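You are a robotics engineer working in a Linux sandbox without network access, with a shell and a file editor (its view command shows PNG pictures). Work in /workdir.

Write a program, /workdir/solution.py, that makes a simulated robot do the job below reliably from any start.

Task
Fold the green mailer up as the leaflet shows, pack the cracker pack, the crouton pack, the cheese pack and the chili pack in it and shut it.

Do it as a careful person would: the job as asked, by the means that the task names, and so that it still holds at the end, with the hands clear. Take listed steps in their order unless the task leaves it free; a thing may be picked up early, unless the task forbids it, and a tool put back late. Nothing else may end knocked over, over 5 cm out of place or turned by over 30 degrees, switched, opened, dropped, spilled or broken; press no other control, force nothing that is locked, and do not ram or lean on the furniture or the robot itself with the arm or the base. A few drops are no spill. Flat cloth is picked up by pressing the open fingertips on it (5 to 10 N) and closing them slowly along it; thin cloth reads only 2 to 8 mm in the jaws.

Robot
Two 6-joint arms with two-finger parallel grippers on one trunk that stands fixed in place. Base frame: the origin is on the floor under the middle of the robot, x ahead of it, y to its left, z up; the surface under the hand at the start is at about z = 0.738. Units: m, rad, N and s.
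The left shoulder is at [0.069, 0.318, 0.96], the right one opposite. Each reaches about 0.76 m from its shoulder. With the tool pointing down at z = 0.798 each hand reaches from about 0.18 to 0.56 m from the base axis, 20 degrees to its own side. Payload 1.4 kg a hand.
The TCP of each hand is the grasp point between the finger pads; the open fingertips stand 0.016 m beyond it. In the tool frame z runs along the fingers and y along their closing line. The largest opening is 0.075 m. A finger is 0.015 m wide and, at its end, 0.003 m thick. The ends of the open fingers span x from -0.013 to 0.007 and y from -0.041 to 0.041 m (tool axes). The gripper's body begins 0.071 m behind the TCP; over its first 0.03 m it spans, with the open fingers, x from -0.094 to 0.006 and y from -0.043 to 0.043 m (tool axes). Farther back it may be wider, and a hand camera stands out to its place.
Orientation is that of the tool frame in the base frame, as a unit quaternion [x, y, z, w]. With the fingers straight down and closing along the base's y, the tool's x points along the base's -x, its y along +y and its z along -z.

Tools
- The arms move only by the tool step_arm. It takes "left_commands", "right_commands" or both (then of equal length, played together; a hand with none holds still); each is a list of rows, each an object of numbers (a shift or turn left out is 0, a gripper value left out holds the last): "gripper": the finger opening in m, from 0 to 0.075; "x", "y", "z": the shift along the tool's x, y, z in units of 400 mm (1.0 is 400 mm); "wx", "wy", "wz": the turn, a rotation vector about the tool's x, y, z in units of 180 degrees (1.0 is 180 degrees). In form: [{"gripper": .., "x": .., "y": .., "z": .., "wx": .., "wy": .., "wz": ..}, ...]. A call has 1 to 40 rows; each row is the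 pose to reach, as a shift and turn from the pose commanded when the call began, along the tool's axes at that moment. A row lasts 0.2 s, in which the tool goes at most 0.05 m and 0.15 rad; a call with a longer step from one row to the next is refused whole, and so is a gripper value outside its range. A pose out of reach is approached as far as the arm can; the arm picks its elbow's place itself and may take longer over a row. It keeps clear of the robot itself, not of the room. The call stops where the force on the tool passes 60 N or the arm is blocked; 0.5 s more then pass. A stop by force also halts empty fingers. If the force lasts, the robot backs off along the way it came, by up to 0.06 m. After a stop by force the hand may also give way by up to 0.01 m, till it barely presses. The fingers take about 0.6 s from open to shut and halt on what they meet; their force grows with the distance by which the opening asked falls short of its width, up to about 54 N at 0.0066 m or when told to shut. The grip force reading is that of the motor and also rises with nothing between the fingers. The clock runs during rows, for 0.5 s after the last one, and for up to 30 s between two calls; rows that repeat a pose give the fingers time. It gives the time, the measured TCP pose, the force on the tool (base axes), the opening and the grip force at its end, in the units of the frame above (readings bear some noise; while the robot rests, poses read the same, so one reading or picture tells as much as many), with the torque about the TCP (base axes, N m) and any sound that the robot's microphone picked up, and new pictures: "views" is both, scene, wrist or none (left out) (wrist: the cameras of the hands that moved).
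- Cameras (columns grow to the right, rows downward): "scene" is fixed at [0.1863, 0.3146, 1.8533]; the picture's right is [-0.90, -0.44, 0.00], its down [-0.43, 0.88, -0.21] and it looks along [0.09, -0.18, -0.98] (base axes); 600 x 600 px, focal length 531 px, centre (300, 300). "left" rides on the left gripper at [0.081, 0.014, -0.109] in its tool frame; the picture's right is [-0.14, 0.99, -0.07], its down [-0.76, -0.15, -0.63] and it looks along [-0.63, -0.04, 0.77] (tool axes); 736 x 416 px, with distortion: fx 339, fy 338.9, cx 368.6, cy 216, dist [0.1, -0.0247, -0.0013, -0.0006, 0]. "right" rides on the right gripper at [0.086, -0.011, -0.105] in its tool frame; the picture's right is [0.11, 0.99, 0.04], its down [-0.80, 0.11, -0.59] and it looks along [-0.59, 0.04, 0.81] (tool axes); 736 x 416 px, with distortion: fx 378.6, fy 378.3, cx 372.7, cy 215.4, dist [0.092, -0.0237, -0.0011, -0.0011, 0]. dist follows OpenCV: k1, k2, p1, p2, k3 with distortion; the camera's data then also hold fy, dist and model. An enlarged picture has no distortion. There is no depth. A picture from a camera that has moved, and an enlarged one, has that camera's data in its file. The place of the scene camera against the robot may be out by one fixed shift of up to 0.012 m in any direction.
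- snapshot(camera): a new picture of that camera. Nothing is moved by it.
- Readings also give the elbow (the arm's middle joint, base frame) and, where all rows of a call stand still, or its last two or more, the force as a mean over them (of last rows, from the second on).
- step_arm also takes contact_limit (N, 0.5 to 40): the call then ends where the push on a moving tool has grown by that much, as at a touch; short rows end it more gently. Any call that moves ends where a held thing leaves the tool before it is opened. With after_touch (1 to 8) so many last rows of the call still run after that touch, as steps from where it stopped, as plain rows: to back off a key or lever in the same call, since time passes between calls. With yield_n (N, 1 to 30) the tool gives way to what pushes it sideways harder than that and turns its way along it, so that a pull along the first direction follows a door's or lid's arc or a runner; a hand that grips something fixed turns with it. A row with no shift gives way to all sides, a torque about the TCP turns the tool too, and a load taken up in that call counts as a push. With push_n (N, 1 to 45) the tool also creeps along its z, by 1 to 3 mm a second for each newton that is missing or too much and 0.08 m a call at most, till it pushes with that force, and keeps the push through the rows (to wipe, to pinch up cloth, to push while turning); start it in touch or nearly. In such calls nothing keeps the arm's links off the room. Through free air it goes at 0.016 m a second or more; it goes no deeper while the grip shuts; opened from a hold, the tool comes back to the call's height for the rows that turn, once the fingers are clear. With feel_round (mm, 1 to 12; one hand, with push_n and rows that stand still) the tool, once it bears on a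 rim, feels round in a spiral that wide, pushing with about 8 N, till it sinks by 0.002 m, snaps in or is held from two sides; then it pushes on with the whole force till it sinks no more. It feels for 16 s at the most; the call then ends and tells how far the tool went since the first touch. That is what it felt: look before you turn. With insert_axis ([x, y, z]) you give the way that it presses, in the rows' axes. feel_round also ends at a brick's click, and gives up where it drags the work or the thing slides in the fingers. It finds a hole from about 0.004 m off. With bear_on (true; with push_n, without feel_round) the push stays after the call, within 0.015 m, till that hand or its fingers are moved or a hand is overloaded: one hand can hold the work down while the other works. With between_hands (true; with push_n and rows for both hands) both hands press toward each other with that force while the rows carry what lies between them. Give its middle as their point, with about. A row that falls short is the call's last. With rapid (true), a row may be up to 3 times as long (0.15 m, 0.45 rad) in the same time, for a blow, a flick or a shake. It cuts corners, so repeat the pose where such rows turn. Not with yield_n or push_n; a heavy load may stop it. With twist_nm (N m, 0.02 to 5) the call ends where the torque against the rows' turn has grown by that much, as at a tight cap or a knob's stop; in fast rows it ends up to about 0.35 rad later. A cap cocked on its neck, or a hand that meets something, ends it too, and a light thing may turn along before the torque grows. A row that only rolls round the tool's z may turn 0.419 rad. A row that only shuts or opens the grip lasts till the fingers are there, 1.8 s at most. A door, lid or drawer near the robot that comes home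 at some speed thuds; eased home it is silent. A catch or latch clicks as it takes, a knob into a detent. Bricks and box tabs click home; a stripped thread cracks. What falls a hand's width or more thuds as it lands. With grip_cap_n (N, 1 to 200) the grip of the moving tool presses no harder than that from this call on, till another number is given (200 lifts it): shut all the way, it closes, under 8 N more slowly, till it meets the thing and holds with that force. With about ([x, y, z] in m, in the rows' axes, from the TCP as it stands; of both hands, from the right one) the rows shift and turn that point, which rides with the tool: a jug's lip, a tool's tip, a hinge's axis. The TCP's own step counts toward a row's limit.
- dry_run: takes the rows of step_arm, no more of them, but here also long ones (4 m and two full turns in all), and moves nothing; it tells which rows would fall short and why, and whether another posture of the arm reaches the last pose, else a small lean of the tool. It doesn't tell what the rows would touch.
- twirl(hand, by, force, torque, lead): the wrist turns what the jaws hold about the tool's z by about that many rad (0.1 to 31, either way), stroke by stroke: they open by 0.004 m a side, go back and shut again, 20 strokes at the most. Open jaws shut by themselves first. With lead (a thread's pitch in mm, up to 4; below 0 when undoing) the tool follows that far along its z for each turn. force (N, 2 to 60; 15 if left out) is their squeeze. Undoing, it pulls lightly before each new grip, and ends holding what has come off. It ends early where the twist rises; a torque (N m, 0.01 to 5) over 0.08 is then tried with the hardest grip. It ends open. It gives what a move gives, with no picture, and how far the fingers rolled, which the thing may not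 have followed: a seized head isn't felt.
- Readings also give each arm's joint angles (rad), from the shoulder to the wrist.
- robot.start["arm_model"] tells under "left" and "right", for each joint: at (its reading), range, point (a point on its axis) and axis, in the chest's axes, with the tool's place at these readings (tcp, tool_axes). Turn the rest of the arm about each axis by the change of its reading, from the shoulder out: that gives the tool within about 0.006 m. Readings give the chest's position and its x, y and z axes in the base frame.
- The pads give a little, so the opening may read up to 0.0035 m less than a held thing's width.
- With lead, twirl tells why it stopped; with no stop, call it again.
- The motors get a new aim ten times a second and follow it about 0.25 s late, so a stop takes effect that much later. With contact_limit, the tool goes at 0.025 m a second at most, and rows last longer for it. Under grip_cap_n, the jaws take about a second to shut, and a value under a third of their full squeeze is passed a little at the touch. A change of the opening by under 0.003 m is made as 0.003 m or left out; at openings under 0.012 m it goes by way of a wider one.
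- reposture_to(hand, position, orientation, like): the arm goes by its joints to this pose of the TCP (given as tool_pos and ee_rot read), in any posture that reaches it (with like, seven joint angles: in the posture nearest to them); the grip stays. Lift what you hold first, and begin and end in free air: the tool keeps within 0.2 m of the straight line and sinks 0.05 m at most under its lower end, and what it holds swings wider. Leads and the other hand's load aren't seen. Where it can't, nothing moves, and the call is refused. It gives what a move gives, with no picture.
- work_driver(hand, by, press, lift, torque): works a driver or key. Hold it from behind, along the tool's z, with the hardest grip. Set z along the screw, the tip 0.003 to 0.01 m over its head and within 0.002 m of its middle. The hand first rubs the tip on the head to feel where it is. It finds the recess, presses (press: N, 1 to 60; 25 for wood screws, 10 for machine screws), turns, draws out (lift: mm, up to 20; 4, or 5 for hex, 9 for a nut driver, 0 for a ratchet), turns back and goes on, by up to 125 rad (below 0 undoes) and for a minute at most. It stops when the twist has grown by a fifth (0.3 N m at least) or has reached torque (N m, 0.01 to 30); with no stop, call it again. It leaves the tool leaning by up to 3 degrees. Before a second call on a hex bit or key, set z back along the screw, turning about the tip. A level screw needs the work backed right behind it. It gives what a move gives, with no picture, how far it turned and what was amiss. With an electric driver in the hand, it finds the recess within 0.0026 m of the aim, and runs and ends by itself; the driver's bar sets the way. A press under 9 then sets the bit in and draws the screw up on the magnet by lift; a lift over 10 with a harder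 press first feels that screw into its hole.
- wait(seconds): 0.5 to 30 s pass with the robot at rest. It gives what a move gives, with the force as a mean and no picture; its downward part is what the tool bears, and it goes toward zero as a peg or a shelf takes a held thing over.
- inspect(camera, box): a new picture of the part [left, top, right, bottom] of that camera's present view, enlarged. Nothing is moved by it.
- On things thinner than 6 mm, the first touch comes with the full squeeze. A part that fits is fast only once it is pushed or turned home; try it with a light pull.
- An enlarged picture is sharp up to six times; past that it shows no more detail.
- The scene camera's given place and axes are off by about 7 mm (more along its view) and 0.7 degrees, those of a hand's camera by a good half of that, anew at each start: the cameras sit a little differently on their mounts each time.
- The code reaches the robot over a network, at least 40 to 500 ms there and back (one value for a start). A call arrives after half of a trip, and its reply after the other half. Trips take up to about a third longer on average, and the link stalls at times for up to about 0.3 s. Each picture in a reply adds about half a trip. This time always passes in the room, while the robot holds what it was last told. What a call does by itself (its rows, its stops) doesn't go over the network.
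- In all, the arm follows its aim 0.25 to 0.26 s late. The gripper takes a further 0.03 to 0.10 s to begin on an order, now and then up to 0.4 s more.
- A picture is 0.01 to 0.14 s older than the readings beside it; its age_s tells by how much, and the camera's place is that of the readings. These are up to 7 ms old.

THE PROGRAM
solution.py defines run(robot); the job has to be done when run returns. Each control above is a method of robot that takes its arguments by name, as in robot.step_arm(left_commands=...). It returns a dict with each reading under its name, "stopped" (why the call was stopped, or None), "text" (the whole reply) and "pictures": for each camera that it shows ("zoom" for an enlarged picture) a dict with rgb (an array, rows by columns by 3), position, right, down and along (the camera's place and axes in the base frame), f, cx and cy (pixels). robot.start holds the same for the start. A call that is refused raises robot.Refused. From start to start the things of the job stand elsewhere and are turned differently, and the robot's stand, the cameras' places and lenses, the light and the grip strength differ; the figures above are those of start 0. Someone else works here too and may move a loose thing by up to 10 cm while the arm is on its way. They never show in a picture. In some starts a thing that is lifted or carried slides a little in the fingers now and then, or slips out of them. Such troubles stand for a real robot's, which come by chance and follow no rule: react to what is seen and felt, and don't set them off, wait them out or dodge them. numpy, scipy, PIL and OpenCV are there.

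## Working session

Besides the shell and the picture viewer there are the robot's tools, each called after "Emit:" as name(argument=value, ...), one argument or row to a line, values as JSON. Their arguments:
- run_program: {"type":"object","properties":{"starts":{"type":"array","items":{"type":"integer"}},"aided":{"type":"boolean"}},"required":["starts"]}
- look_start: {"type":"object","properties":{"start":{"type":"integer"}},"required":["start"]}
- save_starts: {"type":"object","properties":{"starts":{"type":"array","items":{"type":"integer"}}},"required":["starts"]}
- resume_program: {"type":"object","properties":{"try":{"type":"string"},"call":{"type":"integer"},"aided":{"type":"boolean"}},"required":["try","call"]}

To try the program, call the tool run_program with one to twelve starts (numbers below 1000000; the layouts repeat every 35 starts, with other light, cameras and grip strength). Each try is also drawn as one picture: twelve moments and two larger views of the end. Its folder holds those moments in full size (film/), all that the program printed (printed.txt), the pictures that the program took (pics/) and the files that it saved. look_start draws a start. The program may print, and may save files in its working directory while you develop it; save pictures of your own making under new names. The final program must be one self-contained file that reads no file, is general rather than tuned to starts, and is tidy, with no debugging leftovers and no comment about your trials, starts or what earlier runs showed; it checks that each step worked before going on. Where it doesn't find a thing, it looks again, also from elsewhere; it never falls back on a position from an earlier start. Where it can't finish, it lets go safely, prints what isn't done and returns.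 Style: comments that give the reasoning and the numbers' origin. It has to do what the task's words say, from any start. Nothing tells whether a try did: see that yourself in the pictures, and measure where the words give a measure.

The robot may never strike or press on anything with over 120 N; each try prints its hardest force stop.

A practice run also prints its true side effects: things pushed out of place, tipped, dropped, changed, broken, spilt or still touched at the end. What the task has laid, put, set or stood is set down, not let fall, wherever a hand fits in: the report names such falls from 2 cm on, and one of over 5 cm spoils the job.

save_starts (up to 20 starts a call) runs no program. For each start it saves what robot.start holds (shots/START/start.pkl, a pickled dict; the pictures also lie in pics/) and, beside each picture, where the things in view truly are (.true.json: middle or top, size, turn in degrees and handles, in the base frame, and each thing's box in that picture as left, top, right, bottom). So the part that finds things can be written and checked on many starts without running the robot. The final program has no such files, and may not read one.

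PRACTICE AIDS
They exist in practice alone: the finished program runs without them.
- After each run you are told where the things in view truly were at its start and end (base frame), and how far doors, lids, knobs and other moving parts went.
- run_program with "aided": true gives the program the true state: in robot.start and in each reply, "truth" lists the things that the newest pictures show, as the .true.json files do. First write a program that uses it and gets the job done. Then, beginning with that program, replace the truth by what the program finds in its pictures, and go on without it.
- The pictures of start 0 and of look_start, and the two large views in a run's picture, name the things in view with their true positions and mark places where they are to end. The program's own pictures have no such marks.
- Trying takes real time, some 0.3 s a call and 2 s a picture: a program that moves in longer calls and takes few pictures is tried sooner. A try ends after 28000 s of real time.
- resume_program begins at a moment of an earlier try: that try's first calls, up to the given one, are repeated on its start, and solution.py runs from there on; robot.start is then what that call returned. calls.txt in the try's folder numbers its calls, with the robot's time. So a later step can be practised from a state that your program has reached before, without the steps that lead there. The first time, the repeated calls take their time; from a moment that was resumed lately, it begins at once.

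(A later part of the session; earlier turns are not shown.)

```bash
cd /workdir && cat src/f_shut.py && cat dev/h2.py dev/h3.py dev/hook.py dev/build.py
```

```text
# ---------------------------------------------------------------- shutting

RIM = 66.0                             # the height of the tray's walls
HINGE = Crease((0, 64, 64.6), UP, 184, np.array([0.0, -1.0, 0.0]))


def flap_crease(lid):
    """The tuck flap's crease with the lid at this angle."""
    return Crease(HINGE.at(lid, 124.6), HINGE.along(lid), 175, HINGE.along(lid + 90))


class Closer(Packer):
    """Shuts the lid with its wings and its tuck flap inside."""

    def wing_aim(self, side, wing, lid, press=0, **more):
        # The hand stands 39 degrees off the crease, which its sloping side must not cross.
        folded = rx(lid) @ rz(-side * wing)
        axes = folded @ ry(min(58, 77 - lid) * side) @ downward(90 * side - 90)
        tip = HINGE.centre + (92.2 * side, 0, 0) + folded @ (40 * side, 0, 90) + axes @ (3, 0, 10)
        return self.mailer.aim(tip, axes, -press * UP, pace=6, **more)

    def take_wing(self, side):
        aim = self.wing_aim(side, 0, self.mailer["lid"] + self.mailer["back wall"] - 90)
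        self.come_down(side, replace(aim, grip=36), height=50)
        self.rig.go(side, aim, aim, grip_cap_n=BOARD_GRIP)

    def wings_in(self):
        """Both hands fold the wings by their corners, and by them bring the lid half down."""
        def both(*rows, **options):
            self.rig.move({side: [self.wing_aim(side, *row) for row in rows] for side in self.arms}, **options)

        both(*[(wing, 0, 0.5) for wing in np.linspace(0, 95, 9)])
        self.mailer.update({"left lid wing": 90, "right lid wing": 90}, x=SHUT_X, y=0, yaw=-90)
        both((95, 0), (95, 0, 1), (95, 10, 2), (95, 20, 2))
        both((95, 20, 2), (95, 30, 3), (94, 40, 4), *[(92, 52, 5)] * 10, grip_cap_n=5)
        self.mailer.update({"lid": 44, "tuck flap": 8})

    def leave_wing(self, side):
        arm = self.arms[side]
        eased = Aim(*arm.place(), pace=8)
        self.rig.go(side, eased, replace(eased, grip=12))
        self.rig.go(side, *[eased.shifted(self.mailer.axes @ by, grip=12) for by in ((0, -32, 10), (50 * side, -32, 15), (110 * side, -20, 70))])
        self.withdraw(sides=[side])

    def hold_rim(self, side):
        aim = self.mailer.aim((102 * side, 0, RIM), ry(40 * side) @ downward(-90), grip=8, pace=10)
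        self.rig.go(side, aim.shifted(aim.axes @ (0, 0, -70), swing=True, pace=40))
        self.come_down(side, *[replace(aim, force=-f * UP) for f in (0, 3, 25)], height=12)

    def break_flap(self, side):
        lid = self.mailer["lid"]

        def aim(angle, **more):
            return self.mailer.aim(flap_crease(lid).at(angle, 30) + (20 * side, 0, 0), rx(lid + angle) @ ry(45 * side) @ downward(90 * side - 90), pace=8, **more)

        def before(angle):
            return aim(angle, grip=45).shifted(45 * self.mailer.axes @ flap_crease(lid).along(angle), pace=15)

        rest = self.mailer["tuck flap"]
        self.rig.go(side, replace(before(rest), swing=True, pace=40), before(rest), aim(rest, grip=45))
        self.rig.go(side, aim(rest), aim(rest), grip_cap_n=BOARD_GRIP)
        self.rig.go(side, *map(aim, np.linspace(rest, 80, 7)))
        self.rig.go(side, aim(55), aim(25), aim(25, grip=30))
        self.mailer["tuck flap"] = 35
        self.rig.go(side, before(30), before(30).shifted(self.mailer.axes @ (60 * side, 0, 50)))

    def tuck_in(self, side):
        def aim(lid, flap, clear, share=1.0):
            crease = flap_crease(lid)
            front = crease.at(flap, 42, 1.5)
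            tilt = max(lid, 50) - 53 + clear
            axes = rx(tilt) @ ry(30 * side) @ downward(90 * side - 90)
            force = share * crease.push(flap, 42, rest) + (clear == 0) * 6 * HINGE.along(lid + 90)
            return self.mailer.aim(front + rx(tilt) @ (-10 * side, 33, 0), axes, force, grip=66, pace=6)

        lid, rest = self.mailer["lid"], self.mailer["tuck flap"]
        self.come_down(side, aim(lid, rest - 10, 10), height=40)
        self.rig.go(side, *[aim(a, b, 10) for a, b in np.linspace((lid, rest), (52, 114), 8)])
        self.rig.go(side, *[aim(a, 114, 0) for a in (52, 58)])
        self.rig.go(side, *[aim(a, 114, 0) for a in (62, 66, 69, 69)])
        self.lift_off(side, 70 * UP)

    def lid_aim(self, side, lid, press):
        """The far finger's pad bears on the lid; the near one hangs before it."""
        tip = HINGE.at(lid, 105, 1.5) + (30 * side, -37, 0)
        return self.mailer.aim(tip, ry(30 * side) @ downward(90 * side - 90), -press * UP, grip=74, pace=5)

    def press_lid(self, side, goal, press):
        lid = self.mailer["lid"]
        self.rig.go(side, *[self.lid_aim(side, a, 3.5) for a in np.linspace(lid, goal, 4)], *[self.lid_aim(side, goal, press)] * 4)
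        self.rig.go(side, *[self.lid_aim(side, a, f) for a, f in ((goal, 2), (goal - 15, 1), (goal - 30, 0))])
        self.lift_off(side, 70 * UP)

SHUT_X = 460

class Job(Closer):
    pass
SEQ={'lid':[42,38,66,90],'tuck flap':[30,30,100]}
def main(job):
    trace(job,('both','leave_wing','tuck_in','press_lid','hold_rim'),340,(0,0,100))
    job.mailer.update({'lid':0,'back wall':89.5,'front wall':89.5});job.look();job.take_wing(RIGHT);job.break_flap(LEFT);job.take_wing(LEFT);check(job,'b')
    job.wings_in();check(job,'w')
    if not DRY and PX.T['green mailer lid']['now']<38: return
    job.leave_wing(RIGHT);job.look([RIGHT],lid=(20,70));job.hold_rim(RIGHT);job.leave_wing(LEFT)
    job.look([LEFT],lid=(10,70),tuck_flap=(0,50));zoom(job);check(job,'h')
    if not DRY and PX.T['green mailer left lid wing']['now']<80: return
    job.tuck_in(LEFT);job.look([LEFT],lid=(30,90),tuck_flap=(30,110))
    job.press_lid(LEFT);job.let_go(RIGHT);job.look(lid=(30,95),tuck_flap=(30,110));zoom(job)
SEQ={'lid':[44,46,66,90],'tuck flap':[8,18,100]}
def main(job):
    trace(job,('tuck_in','press_lid'),340,(0,0,100))
    job.wings_in()
    job.leave_wing(RIGHT);job.look([RIGHT],lid=(20,70),tuck_flap=(-10,40))
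    job.come_down(RIGHT,*[job.lid_aim(RIGHT,job.mailer['lid'],f) for f in (0,3.5,3.5)],height=75)
    job.leave_wing(LEFT);job.press_lid(RIGHT,68,3.5)
    job.look(lid=(10,70),tuck_flap=(-10,50));job.hold_rim(RIGHT);check(job,'h')
    if not DRY and PX.T['green mailer left lid wing']['now']<84: return
    job.tuck_in(LEFT);job.look([LEFT],lid=(30,90),tuck_flap=(30,110))
    job.come_down(LEFT,job.lid_aim(LEFT,job.mailer['lid'],0),height=60)
    job.press_lid(LEFT,90,10);job.let_go(RIGHT);job.look(lid=(30,95),tuck_flap=(30,110));zoom(job)
# ---------------- dev hooks
import pickle, base64, zlib, builtins, time, traceback, sys
np.set_printoptions(precision=1,suppress=True,linewidth=200)
_log=open('log.txt','w')
def log(*a): builtins.print(*a,file=_log,flush=True)
DRY=False
ABBR=lambda n:''.join(w[0] for w in n.split())
class Proxy:
    def __init__(s,r,n=0):
        s.r=r;s.start=r.start;s.Refused=r.Refused;s.n=n;s.T={};s.fresh=[];s.take(r.start)
    def take(s,r):
        s.last=r if 'left_tool_pos' in r else s.last
        t=r.get('truth')
        if t:
            if isinstance(t,dict): t=t.get('things',t)
            for x in t: s.T[x['name']]=x
            s.fresh=[x['name'] for x in t]
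    def __getattr__(s,name):
        def f(**k):
            s.n+=1
            try: r=getattr(s.r,name)(**k)
            except s.Refused as e: log('   > REFUSED',s.n,name,str(e)[:150]); raise
            s.take(r)
            if name in('step_arm','reposture_to'):
                for l in r['text'].split('\n'):
                    if l.strip() and not l.startswith(('t:','left_','right_','chest','left joints','right joints','stops so')): log('   >',s.n,l[:130])
            return r
        return f
def truth(job,tag=''):
    T=PX.T;m=job.mailer
    o='%s #%d t=%.0f est(%.1f %.1f %.1f) '%(tag,PX.n,PX.last['t'],m['x'],m['y'],m['yaw'])
    if 'green mailer' in PX.fresh: t=T['green mailer'];o+='d(%.1f %.1f %.1f %.1f) tilt%g '%(t['centre'][0]*1000-m['x'],t['centre'][1]*1000-m['y'],t['foot_top_z'][0]*1000-m['z'],wrap(t['yaw']-m['yaw']),t['tilt'])
    for n in list(PANELS)[1:]:
        k='green mailer '+n;t=T[k]['now'] if k in PX.fresh else None
        if abs(m[n])>1 or abs(t or 0)>1: o+='%s=%s/%.0f '%(ABBR(n),'?' if t is None else '%.0f'%t,m[n])
    log(o)
def hand(job,side,tag=''):
    a=job.arms[side];p,R=a.place();m=job.mailer
    log('  ',tag,a.name[0],'tip',m.local(p),'off',(p-a.aim.tip)@m.axes,'F',np.array(PX.last[a.name+'_ft_force'])@m.axes,'w %.1f'%a.width)
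def zoom(job,P=(0,0,40),size=380):
    if not hasattr(job,'_cam'): job._cam=job.rig.overview()
    v=job._cam;p=job.mailer.at(*P);u=v.pixels(p);h=min(size*v.lens[0,0]/((p-v.position)@v.axes[:,2])/2,299);u=np.clip(u,h,600-h)
    PX.inspect(camera='scene',box=[int(u[0]-h),int(u[1]-h),int(u[0]+h),int(u[1]+h)])
def plain(o):
    if isinstance(o,Thing): return ('T',type(o).__name__,dict(o))
    if isinstance(o,View): return ('O','View',dict(lens=o.lens,position=o.position,axes=o.axes))
    if isinstance(o,(Aim,Arm,Table)): return ('O',type(o).__name__,{k:plain(v) for k,v in vars(o).items() if k!='grid'})
    if isinstance(o,list): return [plain(x) for x in o]
    if isinstance(o,dict): return {k:plain(v) for k,v in o.items()}
    return o
def unplain(o):
    if isinstance(o,tuple) and len(o)==3 and isinstance(o[0],str):
        c=globals()[o[1]]
        if o[0]=='T': return c(o[2])
        x=c.__new__(c);vars(x).update(unplain(o[2]));return x
    if isinstance(o,list): return [unplain(x) for x in o]
    if isinstance(o,dict): return {k:unplain(v) for k,v in o.items()}
    return o
def check(job,name):
    job.rig.wait(.5)
    pickle.dump((PX.n,plain({k:v for k,v in vars(job).items() if k not in('rig','batches')})),open('ck_%s.pkl'%name,'wb'));truth(job,'CK '+name)
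def begin(robot,cls):
    global PX
    n,d=pickle.loads(zlib.decompress(base64.b64decode(STATE))) if STATE else (0,None)
    PX=Proxy(robot,n);job=cls(PX)
    if d:
        vars(job).update(unplain(d));job.rig.arms=job.arms;[vars(a).setdefault('trim',np.zeros(6)) for a in job.arms.values()];job.table.grid=table_grid(job.mailer['z'])
    return job
_move=Rig.move
def _m(self,paths,**o):
    for s,p in paths.items():
        g=[self.arms[s].margin(a) for a in p]
        if min(g)<0: log('   > LIMIT',PX.n+1,SIDE_NAME[s],np.argmin(g),np.degrees(self.arms[s].command(p[int(np.argmin(g))])),sys._getframe(2).f_code.co_name)
    return _move(self,paths,**o)
Rig.move=_m
def overlay(thing,views,name):
    ims=[]
    for v in views:
        d=thing.draw(v);x=v.rgb[...,::-1].copy();x[(d==1)&(v.mask<.5)&(v.known>0)]=(0,0,255);x[(d==0)&(v.mask>.5)&(v.known>0)]=(255,0,0);ims.append(x)
    H=max(i.shape[0] for i in ims);cv2.imwrite('ov_%03d_%s.jpg'%(PX.n,name),np.hstack([np.pad(i,((0,H-i.shape[0]),(0,0),(0,0))) for i in ims]))
def tablemap(job,goal):
    t=job.table;x=np.dstack([t.top*120]*3).astype(np.uint8)
    x[panel_at(job.mailer.local(t.grid))>=0]=(0,160,0);x[panel_at(goal.local(t.grid))>=0]+=np.uint8((100,0,0))
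    a=t.grid@t.ahead;x[(abs(a-t.edge)<3)|(abs(a-t.leaflet)<3)]=(0,255,255)
    for p in job.packs: l=abs(p.local(t.grid));x[(l[...,0]<p['length']/2)&(l[...,1]<p['width']/2)]=(0,0,255)
    cv2.imwrite('map.png',x.transpose(1,0,2)[::-1,::-1])
    log('table yaw',t.yaw,'edge %.0f leaflet %.0f'%(t.edge,t.leaflet),'goal',goal['x'],goal['y'],goal['yaw'],'packs',[np.array([p[k] for k in('x','y','yaw','length','width')]).round() for p in job.packs])
def run(robot):
    job=begin(robot,Job if 'Job' in globals() else Folder);t=time.time()
    try: main(job)
    except Trouble as e: log('TROUBLE',e)
    except Exception: log(traceback.format_exc()[-700:])
    log('real',round(time.time()-t),'cpu',round(time.process_time()))
def trace(job,zooms=(),size=330,P=(0,0,30)):
    """log truth after every move; zoom after moves made by the named functions"""
    mv=Rig.move
    def m(self,paths,**o):
        f=sys._getframe(1);f=f.f_back if f.f_code.co_name in('go','braced') else f
        if f.f_code.co_name=='come_down' and f.f_lineno-f.f_code.co_firstlineno>4: f=f.f_back
        r=mv(self,paths,**o);name=f.f_code.co_name
        if name not in('withdraw','calibrate','come_down','settle','lift_off'):
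            s=list(paths)[0];a=job.arms[s];p=a.place()[0];M=job.mailer;T=PX.T
            o='  #%d %s:%d %s tip%s off%s w%.0f '%(PX.n,name,f.f_lineno-f.f_code.co_firstlineno,a.name[0],M.local(p).round().astype(int),((p-a.aim.tip)@M.axes).round().astype(int),a.width)
            o+='F%s '%push(job,s)
            if 'green mailer' in PX.fresh: t=T['green mailer'];d=M.local(np.array(t['centre'])*1000);o+='d(%.0f %.0f %.0f)%s '%(d[0],d[1],wrap(t['yaw']-M['yaw']),' TILT%d'%t['tilt'] if t['tilt'] else '')
            o+=' '.join('%s=%.0f'%(ABBR(n[13:]),T[n]['now']) for n in sorted(PX.fresh) if abs(T[n].get('now',0))>1)
            log(o.replace('[ ','[').replace('[ ','[').replace('   ',' ').replace('  ',' '))
            if name in zooms: zoom(job,P,size)
        return r
    Rig.move=m
    lk=Folder.measure
    def look(self,*a,**k):
        t=time.process_time();m0=dict(self.mailer);v=lk(self,*a,**k)
        open('lk_%03d.pkz'%PX.n,'wb').write(zlib.compress(pickle.dumps(dict(prior=m0,post=dict(self.mailer),k=k,also=a[1:],T={n:PX.T[n] for n in PX.T},fresh=PX.fresh,views=[dict(lens=x.lens,position=x.position,axes=x.axes,mask=np.float16(x.mask),known=np.uint8(x.known),free=np.uint8(x.free),rgb=cv2.imencode('.jpg',x.rgb,[1,97])[1]) for x in v]))))
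        truth(self,'LOOK %.1fs'%(time.process_time()-t));overlay(self.mailer,v,'look');return v
    Folder.measure=look
def push(job,s):
    a=job.arms[s];w=1/np.array([170,500,300,40,45,40.]);return (np.linalg.lstsq(a.chain(a.read,a.aim.at)[2]*w[:,None],w*JOINT_SPRING*(a.command(a.aim)-a.trim-a.read),rcond=None)[0]@job.mailer.axes).round(1)
def peek(job,side,P,size):
    if DRY: return
    v=job.rig.view(side);p=job.mailer.at(*P);u=v.pixels(p);h=size*v.lens[0,0]/((p-v.position)@v.axes[:,2])/2;u=np.clip(u,h,np.array(v.mask.shape[::-1])-h)
    return job.rig.view(side,[int(u[0]-h),int(u[1]-h),int(u[0]+h),int(u[1]+h)])
def ang(job,*names,z=True):
    if DRY: return
    if z and any('green mailer '+n not in PX.fresh for n in names): zoom(job)
    log('   A',PX.n,*['%s=%.1f%s'%(ABBR(n),PX.T['green mailer '+n]['now'],'' if 'green mailer '+n in PX.fresh else '?') for n in names if 'green mailer '+n in PX.T])
def packs(job,tag=''):
    if DRY: return
    log('   P',PX.n,tag,*['%s%s %.0f t%.0f%s'%(n[:3],job.mailer.local(np.array(t['centre'])*1000).round().astype(int),wrap(t['yaw']-job.mailer['yaw'],180),t.get('tilt',0),'' if n in PX.fresh else '?') for n,t in sorted(PX.T.items()) if n.endswith('pack')])
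import sys,glob,base64,zlib,pickle
# build.py final | build.py exp [run checkpoint]
src=''.join(open(f).read() for f in sorted(glob.glob('src/*.py')))
if sys.argv[1]!='final':
    st=None
    if len(sys.argv)>2:
        r=glob.glob('runs/'+sys.argv[2]+'*')[0];b=open(r+'/ck_%s.pkl'%sys.argv[3],'rb').read();st=base64.b64encode(zlib.compress(b)).decode();print(r,'call',pickle.loads(b)[0])
    src+='STATE=%r\n'%st+open('dev/hook.py').read()+open('dev/%s.py'%sys.argv[1]).read()
open('solution.py','w').write(src.rstrip()+'\n');compile(src,'solution.py','exec')
```

```bash
cd /workdir && cat src/b_vision.py
```

```text
# ---------------------------------------------------------------- seeing the mailer

class View:
    """A picture without distortion, with its camera and its pixels sorted by colour."""

    def __init__(self, picture, arm=None):
        self.lens = np.array([[picture["f"], 0, picture["cx"] - 0.5],
                              [0, picture.get("fy", picture["f"]), picture["cy"] - 0.5],
                              [0, 0, 1]])
        self.rgb = np.ascontiguousarray(picture["rgb"], np.uint8)
        if picture.get("dist") is not None:
            self.rgb = cv2.undistort(self.rgb, self.lens, np.array(picture["dist"], float))
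        self.arm = arm
        self.given = (arm and arm.read, 1000 * np.array(picture["position"]),
                      np.array([picture["right"], picture["down"], picture["along"]]).T)
        self.place_camera()
        # Of their summed channels, the board has about 0.12 more green than red, and the table
        # and the board's cut edges at least 0.14 more red than blue. What is neither (the
        # robot, above all) may hide anything and so tells nothing.
        red, green, blue = cv2.split(cv2.GaussianBlur(self.rgb.astype(np.float32), (0, 0), 0.7))
        total = red + green + blue + 20
        warmth = (red - blue) / total
        greenness = (green - red) / total * ((warmth < 0.17) & (green > blue))
        board = np.median(np.append(greenness[greenness > 0.065], 0.12))
        self.mask = np.float32(np.clip((greenness / board - 0.25) / 0.3, 0, 1))
        known = ((self.mask > 0.5) | (warmth > 0.07)).astype(np.uint8)
        known = cv2.erode(cv2.dilate(known, np.ones((5, 5))), np.ones((7, 7)))
        self.free = np.float32(total > 25)
        for part in hand_shape(arm.width, 4) if arm else ():
            tip, axes = arm.place()
            cv2.fillPoly(self.free, [cv2.convexHull(np.int32(self.pixels(tip + part @ axes.T)))], 0)
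        self.known = known * self.free

    def place_camera(self):
        self.position, self.axes = self.arm.camera(*self.given) if self.arm else self.given[1:]

    def pixels(self, points):
        local = (points - self.position) @ self.axes
        depth = np.maximum(local[..., 2:], 10)
        return local[..., :2] / depth * np.diag(self.lens)[:2] + self.lens[:2, 2]

    def spot(self, pixel, height):
        """The point at this height that a pixel shows."""
        ray = self.axes @ np.linalg.solve(self.lens, (*pixel, 1))
        return self.position + ray * (height - self.position[2]) / min(ray[2], -1e-3)

    def tints(self):
        """Which pixels have the table's colour, and which a pack's.

        In log colour ratios, the wood, grey things and their blends lie within 0.05 of one
        line, and the packs' yellow, orange, red and blue 0.15 to 1 away from it."""
        logs = np.log(cv2.GaussianBlur(self.rgb.astype(np.float32), (0, 0), 1) + 10)
        ratios = logs[..., :2] - logs[..., 1:]
        wood = np.median(np.vstack([ratios[(self.known > 0) & (self.mask < 0.1)], [0.25, 0.25]]), 0)
        share = np.clip(ratios @ wood / (wood @ wood), 0, 1.15)
        vivid = np.linalg.norm(ratios - share[..., None] * wood, axis=-1) > 0.125
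        return np.float32(share > 0.6), np.float32(vivid & (self.mask < 0.3)) * self.free

    def sample(self, image, points):
        """The image's values at a grid of points; 0 outside the picture."""
        return cv2.remap(image, self.pixels(points).astype(np.float32), None, cv2.INTER_LINEAR)


def blank_panels():
    """The die-cut as measured in pictures of the flat blank: for each panel its parent, the
    way it extends from its crease, the crease's distance that way, and its outline. X runs
    along the mailer to its right and Y toward the lid, from the middle of its floor."""
    def both(*half):
        return list(half) + [(-x, y) for x, y in reversed(half)]

    panels = {
        "floor": (None, None, None, both((103.2, -64), (103.2, 64))),
        "front wall": ("floor", (0, -1), 64, both(
            (100, -64), (100, -126.4), (11, -126.4), (9.5, -121), (4, -116))),
        "back wall": ("floor", (0, 1), 64, both((100, 64), (100, 127.1))),
        "lid": ("back wall", (0, 1), 127.1, both((92.2, 127.1), (92.2, 251.7))),
        "tuck flap": ("lid", (0, 1), 251.7, both(
            (87.7, 251.7), (87.7, 290), (82, 302.5), (69, 309.6))),
    }
    ear = [(100, 66.3), (155, 66.3), (159.5, 71.7), (159.5, 109), (134, 123), (100, 125.3)]
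    for side, word in SIDE_NAME.items():
        for name, parent, crease, outline in (
                ("front ear", "front wall", 100, [(x, -y) for x, y in ear]),
                ("back ear", "back wall", 100, ear),
                ("outer wall", "floor", 103.2,
                 [(103.2, -65.3), (166.3, -65.3), (166.3, 65.3), (103.2, 65.3)]),
                ("wall top", word + " outer wall", 166.3,
                 [(166.3, -63), (173.1, -61), (173.1, 61), (166.3, 63)]),
                ("inner wall", word + " wall top", 173.1,
                 [(173.1, -61), (233.8, -58), (233.8, 58), (173.1, 61)]),
                ("lid wing", "lid", 92.2,
                 [(92.2, 130), (102, 131.8), (109.3, 135.5), (120, 144), (130, 156), (146, 182),
                  (146, 226.5), (92.2, 246)])):
            panels[word + " " + name] = (parent, (side, 0), crease,
                                         [(side * x, y) for x, y in outline])
    return panels


BOARD = 3.0
PANELS = blank_panels()
OUTLINES = [np.array([(x, y, 0) for x, y in panel[3]], float) for panel in PANELS.values()]
CORNERS = np.concatenate(OUTLINES)
PANEL_MAP = np.full((701, 701), -1, np.int32)    # the panel at each mm of the flat blank
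for _index, _outline in enumerate(OUTLINES):
    cv2.fillPoly(PANEL_MAP, [np.int32(16 * (_outline[:, :2] + 350))], _index, shift=4)


def panel_at(points):
    cells = np.clip(points[..., :2] + 350.5, 0, 700).astype(int)
    return PANEL_MAP[cells[..., 1], cells[..., 0]]


def cut_edges():
    """The cut edges in short pieces, and the slots: their panels, corners and outward directions."""
    names, pieces = list(PANELS), []
    for index, outline in enumerate(OUTLINES):
        sense = np.sign(cv2.contourArea(np.float32(outline[:, :2]), oriented=True))
        for a, b in zip(outline, np.roll(outline, -1, 0)):
            length = np.linalg.norm(b - a)
            out = sense * np.cross(b - a, UP) / length
            marks = np.linspace(a, b, int(length / 10) + 2)
            for c, d in zip(marks, marks[1:]):
                other = panel_at((c + d) / 2 + 2 * out)
                if other < 0 or not (PANELS[names[other]][0] == names[index]
                                     or PANELS[names[index]][0] == names[other]):
                    half = UP * BOARD / 2
                    pieces.append((index, [c - half, d - half, d + half, c + half], out))
    slot = np.array([(94.9, 21, 1.5), (98.5, 21, 1.5), (98.5, 46.3, 1.5), (94.9, 46.3, 1.5)])
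    pieces += [(0, slot * (x, y, 1), UP) for x in (-1, 1) for y in (-1, 1)]
    return [np.array(column) for column in zip(*pieces)]


EDGE_PANEL, EDGE_CORNERS, EDGE_OUT = cut_edges()
STANCE = ("x", "y", "yaw")
POSE = ("x", "y", "z", "roll", "pitch", "yaw")


class Thing(dict):
    """The values that describe a thing (z is the table's height), found by drawing it as a
    view would show it and comparing that with the view's mask."""

    def __missing__(self, name):
        return 0.0

    def but(self, changes):
        return type(self)({**self, **changes})

    @property
    def axes(self):
        return rx(self["roll"]) @ ry(self["pitch"]) @ rz(self["yaw"])

    def at(self, *point):
        """A point of the thing's frame (Z from the table) in the base frame."""
        return np.array([self["x"], self["y"], self["z"]]) + self.axes @ point

    def local(self, point):
        return (point - self.at(0, 0, 0)) @ self.axes

    def aim(self, point, axes, force=(0, 0, 0), **more):
        """An aim given in the thing's frame."""
        return Aim(self.at(*point), self.axes @ axes, self.axes @ force, **more)

    def misfit(self, views, blur):
        """The difference between drawing and pictures, smoothed over blur pixels."""
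        parts = []
        for view in views:
            gap = (self.draw(view) - view.mask) * view.known
            gap = cv2.resize(gap, None, fx=1 / blur, fy=1 / blur, interpolation=cv2.INTER_AREA)
            parts.append(blur * cv2.GaussianBlur(gap, (0, 0), 1).ravel())
        return np.concatenate(parts)

    def mismatch(self, views, blur=2):
        """About the number of pixels that the drawing gets wrong."""
        return float(np.sum(self.misfit(views, blur) ** 2))

    def scanned(self, views, choices, blur=3):
        """This thing with that one of the choices of changes that the views bear out best."""
        return min(map(self.but, choices), key=lambda thing: thing.mismatch(views, blur))

    def fitted(self, views, names, blurs=(8, 4, 2)):
        """This thing with the named values fitted to the views, from coarse to fine."""
        # Each unit moves the outline by about a millimetre.
        units = np.array([0.3 if name in POSE[3:] else 1.0 for name in names])
        best = self

        def moved(by):
            return best.but({name: best[name] + d for name, d in zip(names, by * units)})

        for blur in blurs:
            gap = best.misfit(views, blur)
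            for _ in range(8):
                slopes = np.array([moved(d).misfit(views, blur) - moved(-d).misfit(views, blur)
                                   for d in np.eye(len(names)) * blur / 4]) / (blur / 2)
                # The damping leaves alone what the views don't show.
                step = -np.linalg.solve(slopes @ slopes.T + np.eye(len(names)) / blur, slopes @ gap)
                trials = [(thing.misfit(views, blur), thing)
                          for thing in (moved(step * gain) for gain in (0.5, 1, 2))]
                trial_gap, trial = min(trials, key=lambda pair: pair[0] @ pair[0])
                if trial_gap @ trial_gap >= gap @ gap:
                    break
                gap, best = trial_gap, trial
                if np.abs(step).max() < blur / 10:
                    break
        return best


class Mailer(Thing):
    """The mailer's pose and, under each panel's name, how far its crease is folded."""

    def frames(self):
        """For each panel, the turn and shift that take the flat blank's points to it."""
        frames = {"floor": (self.axes, self.at(0, 0, BOARD / 2))}
        for name, (parent, way, crease, _) in list(PANELS.items())[1:]:
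            axes, shift = frames[parent]
            pivot = crease * np.array([*way, 0])
            folded = axes @ turn(np.radians(self[name]) * np.array([way[1], -way[0], 0]))
            frames[name] = (folded, shift + (axes - folded) @ pivot)
        return frames

    def draw(self, view):
        """1 where the view would show the green faces, else 0."""
        axes, shifts = map(np.array, zip(*self.frames().values()))
        eyes = np.einsum("pi,pij->pj", view.position - shifts, axes)
        image = np.zeros(view.mask.shape, np.uint8)
        for outline, frame, shift, eye in zip(OUTLINES, axes, shifts, eyes):
            for face in (-BOARD / 2, BOARD / 2):
                corners = view.pixels((outline + face * UP) @ frame.T + shift)
                cv2.fillPoly(image, [np.int32(16 * corners)], 1, shift=4)
        # Cut edges are tan. One shows if it faces the camera and no panel lies between.
        quads = EDGE_CORNERS @ axes[EDGE_PANEL].transpose(0, 2, 1) + shifts[EDGE_PANEL, None]
        facing = np.sum((eyes[EDGE_PANEL] - EDGE_CORNERS.mean(1)) * EDGE_OUT, 1) > 0
        quads = quads[facing]
        middles = (quads.mean(1) - shifts[:, None]) @ axes
        rays = eyes[:, None] - middles
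        share = -middles[..., 2] / (rays[..., 2] + 1e-9)
        panels = np.arange(len(axes))[:, None]
        covered = panel_at(middles + share[..., None] * rays) == panels
        hidden = (covered & (share > 0) & (share < 1) & (EDGE_PANEL[facing] != panels)).any(0)
        if not hidden.all():
            cv2.fillPoly(image, np.int32(16 * view.pixels(quads[~hidden])), 0, shift=4)
        return image


CELL = 5.0                             # of the maps of the table seen from above


def table_grid(height):
    x, y = np.meshgrid(np.arange(-150, 1100, CELL), np.arange(-750, 950, CELL))
    return np.dstack([x, y, np.full_like(x, height)])


def find_blank(view, height):
    """Searches the whole table for the flat blank; None if the view shows too little of it."""
    grid = table_grid(height)
    votes = view.sample((2 * view.mask - 1) * view.known, grid)
    reach = int(350 / CELL)
    x, y = np.meshgrid(*[CELL * np.arange(-reach, reach + 1)] * 2)
    found = []
    for yaw in range(-270, 90, 4):
        shape = np.float32(panel_at(np.dstack([x, y, 0 * x]) @ rz(yaw)) >= 0)
        pattern = 2 * shape - cv2.dilate(shape, np.ones((7, 7)))
        _, score, _, (column, row) = cv2.minMaxLoc(cv2.matchTemplate(votes, pattern, cv2.TM_CCORR))
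        found.append((score / np.abs(pattern).sum(), yaw, *grid[row + reach, column + reach]))
    score, yaw, x, y, z = max(found)
    return Mailer(x=x, y=y, z=z, yaw=yaw) if score > 0.35 else None


def sight_blank(view, guess):
    """The flat blank's place and axes in the camera's frame; None if it doesn't fit well."""
    for start in (guess, None):
        start = start or find_blank(view, guess["z"])
        if start:
            seen = start.fitted([view], STANCE, (16,)).fitted([view], POSE)
            area = np.sum(seen.draw(view) * view.known)
            if area > 15000 and np.sum(seen.draw(view) * view.known * (1 - view.mask)) < 0.04 * area:
                return (seen.at(0, 0, 0) - view.position) @ view.axes, view.axes.T @ seen.axes
    return None


def calibrate(arms, batches):
    """Sets the arms' errors so that all sightings of a batch agree on one blank, lying level.

    A batch is a list of (view, place, axes) as sight_blank gives them. Returns the last blank."""
    def seen(view, place, axes):
        view.place_camera()
        return view.position + view.axes @ place, view.axes @ axes

    def gaps(values):
        for arm, error in zip(arms, np.split(values[:count], 2)):
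            arm.error = error * ERROR_SIZE
        rows = [values[:count]]
        for batch, (x, y, yaw) in zip(batches, values[count + 1:].reshape(-1, 3)):
            for place, axes in (seen(*sighting) for sighting in batch):
                # One sighting is good to about 1 mm and 0.2 degrees; wild ones count less.
                gap = np.r_[place - (x, y, values[count]), turn_of(axes @ rz(-yaw)) / 0.0035]
                rows.append(gap / (1 + gap @ gap / 25) ** 0.25)
        return np.concatenate(rows)

    count = 2 * len(ERROR_SIZE)
    firsts = [seen(*batch[0]) for batch in batches]
    start = np.concatenate([arm.error / ERROR_SIZE for arm in arms] + [firsts[0][0][2:]]
                           + [(*place[:2], heading(axes[:, 0])) for place, axes in firsts])
    values = start + least_squares(lambda d: gaps(start + d), 0 * start, method="lm",
                                   ftol=1e-3).x
    gaps(values)
    return Mailer(x=values[-3], y=values[-2], z=values[count], yaw=wrap(values[-1] + 90) - 90)


# ---------------------------------------------------------------- seeing the table and the packs

PACK_HEIGHT = 17.0                     # all four, within 2 mm


class Pack(Thing):
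    """A pack lying flat, its length along its X."""

    @property
    def span(self):
        """Its size between the jaws."""
        return self["length" if self["endwise"] else "width"]

    def draw(self, view):
        corners = np.array([self.at(x * self["length"], y * self["width"], z) for x in (-0.5, 0.5)
                            for y in (-0.5, 0.5) for z in (0, PACK_HEIGHT)])
        hull = cv2.convexHull(np.int32(16 * view.pixels(corners)))
        return cv2.fillPoly(np.zeros(view.mask.shape, np.uint8), [hull], 1, shift=4)


def outlines_of(mask):
    return cv2.findContours(np.uint8(mask), cv2.RETR_EXTERNAL, cv2.CHAIN_APPROX_NONE)[0]


def pack_around(points, height):
    """The smallest pack that covers these points of the table."""
    (x, y), (a, b), yaw = cv2.minAreaRect(np.float32(points)[:, :2].copy())
    return Pack(x=x, y=y, z=height, yaw=yaw + 90 * (b > a), length=max(a, b), width=min(a, b))


def packs_in(view, height):
    """The packs that a near view shows whole."""
    vivid = cv2.morphologyEx(view.tints()[1], cv2.MORPH_OPEN, np.ones((3, 3)))
    packs = []
    for outline in outlines_of(cv2.morphologyEx(vivid, cv2.MORPH_CLOSE, np.ones((5, 5)))):
        hull = cv2.convexHull(outline)
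        pack = pack_around([view.spot(pixel, height + PACK_HEIGHT) for pixel in hull[:, 0]], height)
        if 25 < pack["width"] and pack["length"] < 130:
            blob = copy(view)
            blob.mask, blob.known = cv2.fillPoly(0 * vivid, [hull], 1), view.free
            pack = pack.fitted([blob], STANCE + ("length", "width"), (4, 2))
            if pack["width"] > pack["length"]:
                pack.update(length=pack["width"], width=pack["length"], yaw=pack["yaw"] + 90)
            if (45 < pack["length"] < 90 and 30 < pack["width"] < 58
                    and pack.mismatch([blob]) < 0.06 * blob.mask.sum()):
                packs.append(pack)
    return packs


class Table:
    """A map of the table: where it is bare, and where things of a pack's colour and size lie."""

    def __init__(self, views, blank):
        self.grid = table_grid(blank["z"])
        total, top, vivid = np.zeros((3, *self.grid.shape[:2]))
        for view in views:
            # Steep, near views count most; the scene camera, which is uncalibrated, least.
            away = view.position - self.grid
            weight = (away[..., 2] / np.sum(away ** 2, -1) * 400) ** 2 * (1 if view.arm else 0.01)
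            wood, bright = view.tints()
            total += weight * view.sample(view.free, self.grid)
            top += weight * view.sample(np.maximum(wood, bright) * view.free, self.grid)
            vivid += weight * view.sample(bright, self.grid + UP * PACK_HEIGHT / 2)
        covered = np.uint8(panel_at(blank.local(self.grid)) >= 0) | (vivid > 0.4 * total)
        self.top = cv2.morphologyEx(np.uint8(top > 0.6 * total) | covered, cv2.MORPH_CLOSE,
                                    np.ones((5, 5)))
        self.packs = []
        for outline in outlines_of(cv2.morphologyEx(np.uint8(vivid > 0.4 * total), cv2.MORPH_CLOSE,
                                                    np.ones((3, 3)))):
            pack = pack_around(self.grid[outline[:, 0, 1], outline[:, 0, 0]], blank["z"])
            near = np.linalg.norm(self.grid - pack.at(0, 0, 0), axis=-1)
            if (20 < pack["width"] and 35 < pack["length"] < 125 and self.top[near < 70].mean() > 0.6
                    and np.linalg.norm(blank.local(pack.at(0, 0, 0))) < 620):
                self.packs.append(pack)
                self.top[near < pack["width"] / 2] = 1
        self.find_strip(total > 0, blank)

    def find_strip(self, seen, blank):
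        """The widest free strip before the robot: from the table's edge to the leaflet."""
        middle = blank.at(0, 60, 0)
        others = self.grid[seen & (cv2.morphologyEx(1 - self.top, cv2.MORPH_OPEN,
                                                    np.ones((7, 7))) > 0)]
        strips = []
        for yaw in range(-45, 46):
            ahead, aside = ((others - middle) @ rz(yaw)).T[:2]
            ahead = np.append(ahead[np.abs(aside) < 280], (-400, 500))
            near, far = ahead[ahead < 0].max(), ahead[ahead > 0].min()
            strips.append((far - near, yaw, near, far))
        _, self.yaw, near, far = max(strips)
        self.ahead = rz(self.yaw)[:, 0]
        self.edge, self.leaflet = middle @ self.ahead + (near, far)

    def room(self, points):
        """How far points lie within the table's top."""
        depth = CELL * cv2.distanceTransform(self.top, cv2.DIST_L2, 5)
        cells = np.int32((np.array(points) - self.grid[0, 0]) / CELL + 0.5)
        return depth[cells[..., 1], cells[..., 0]]
```

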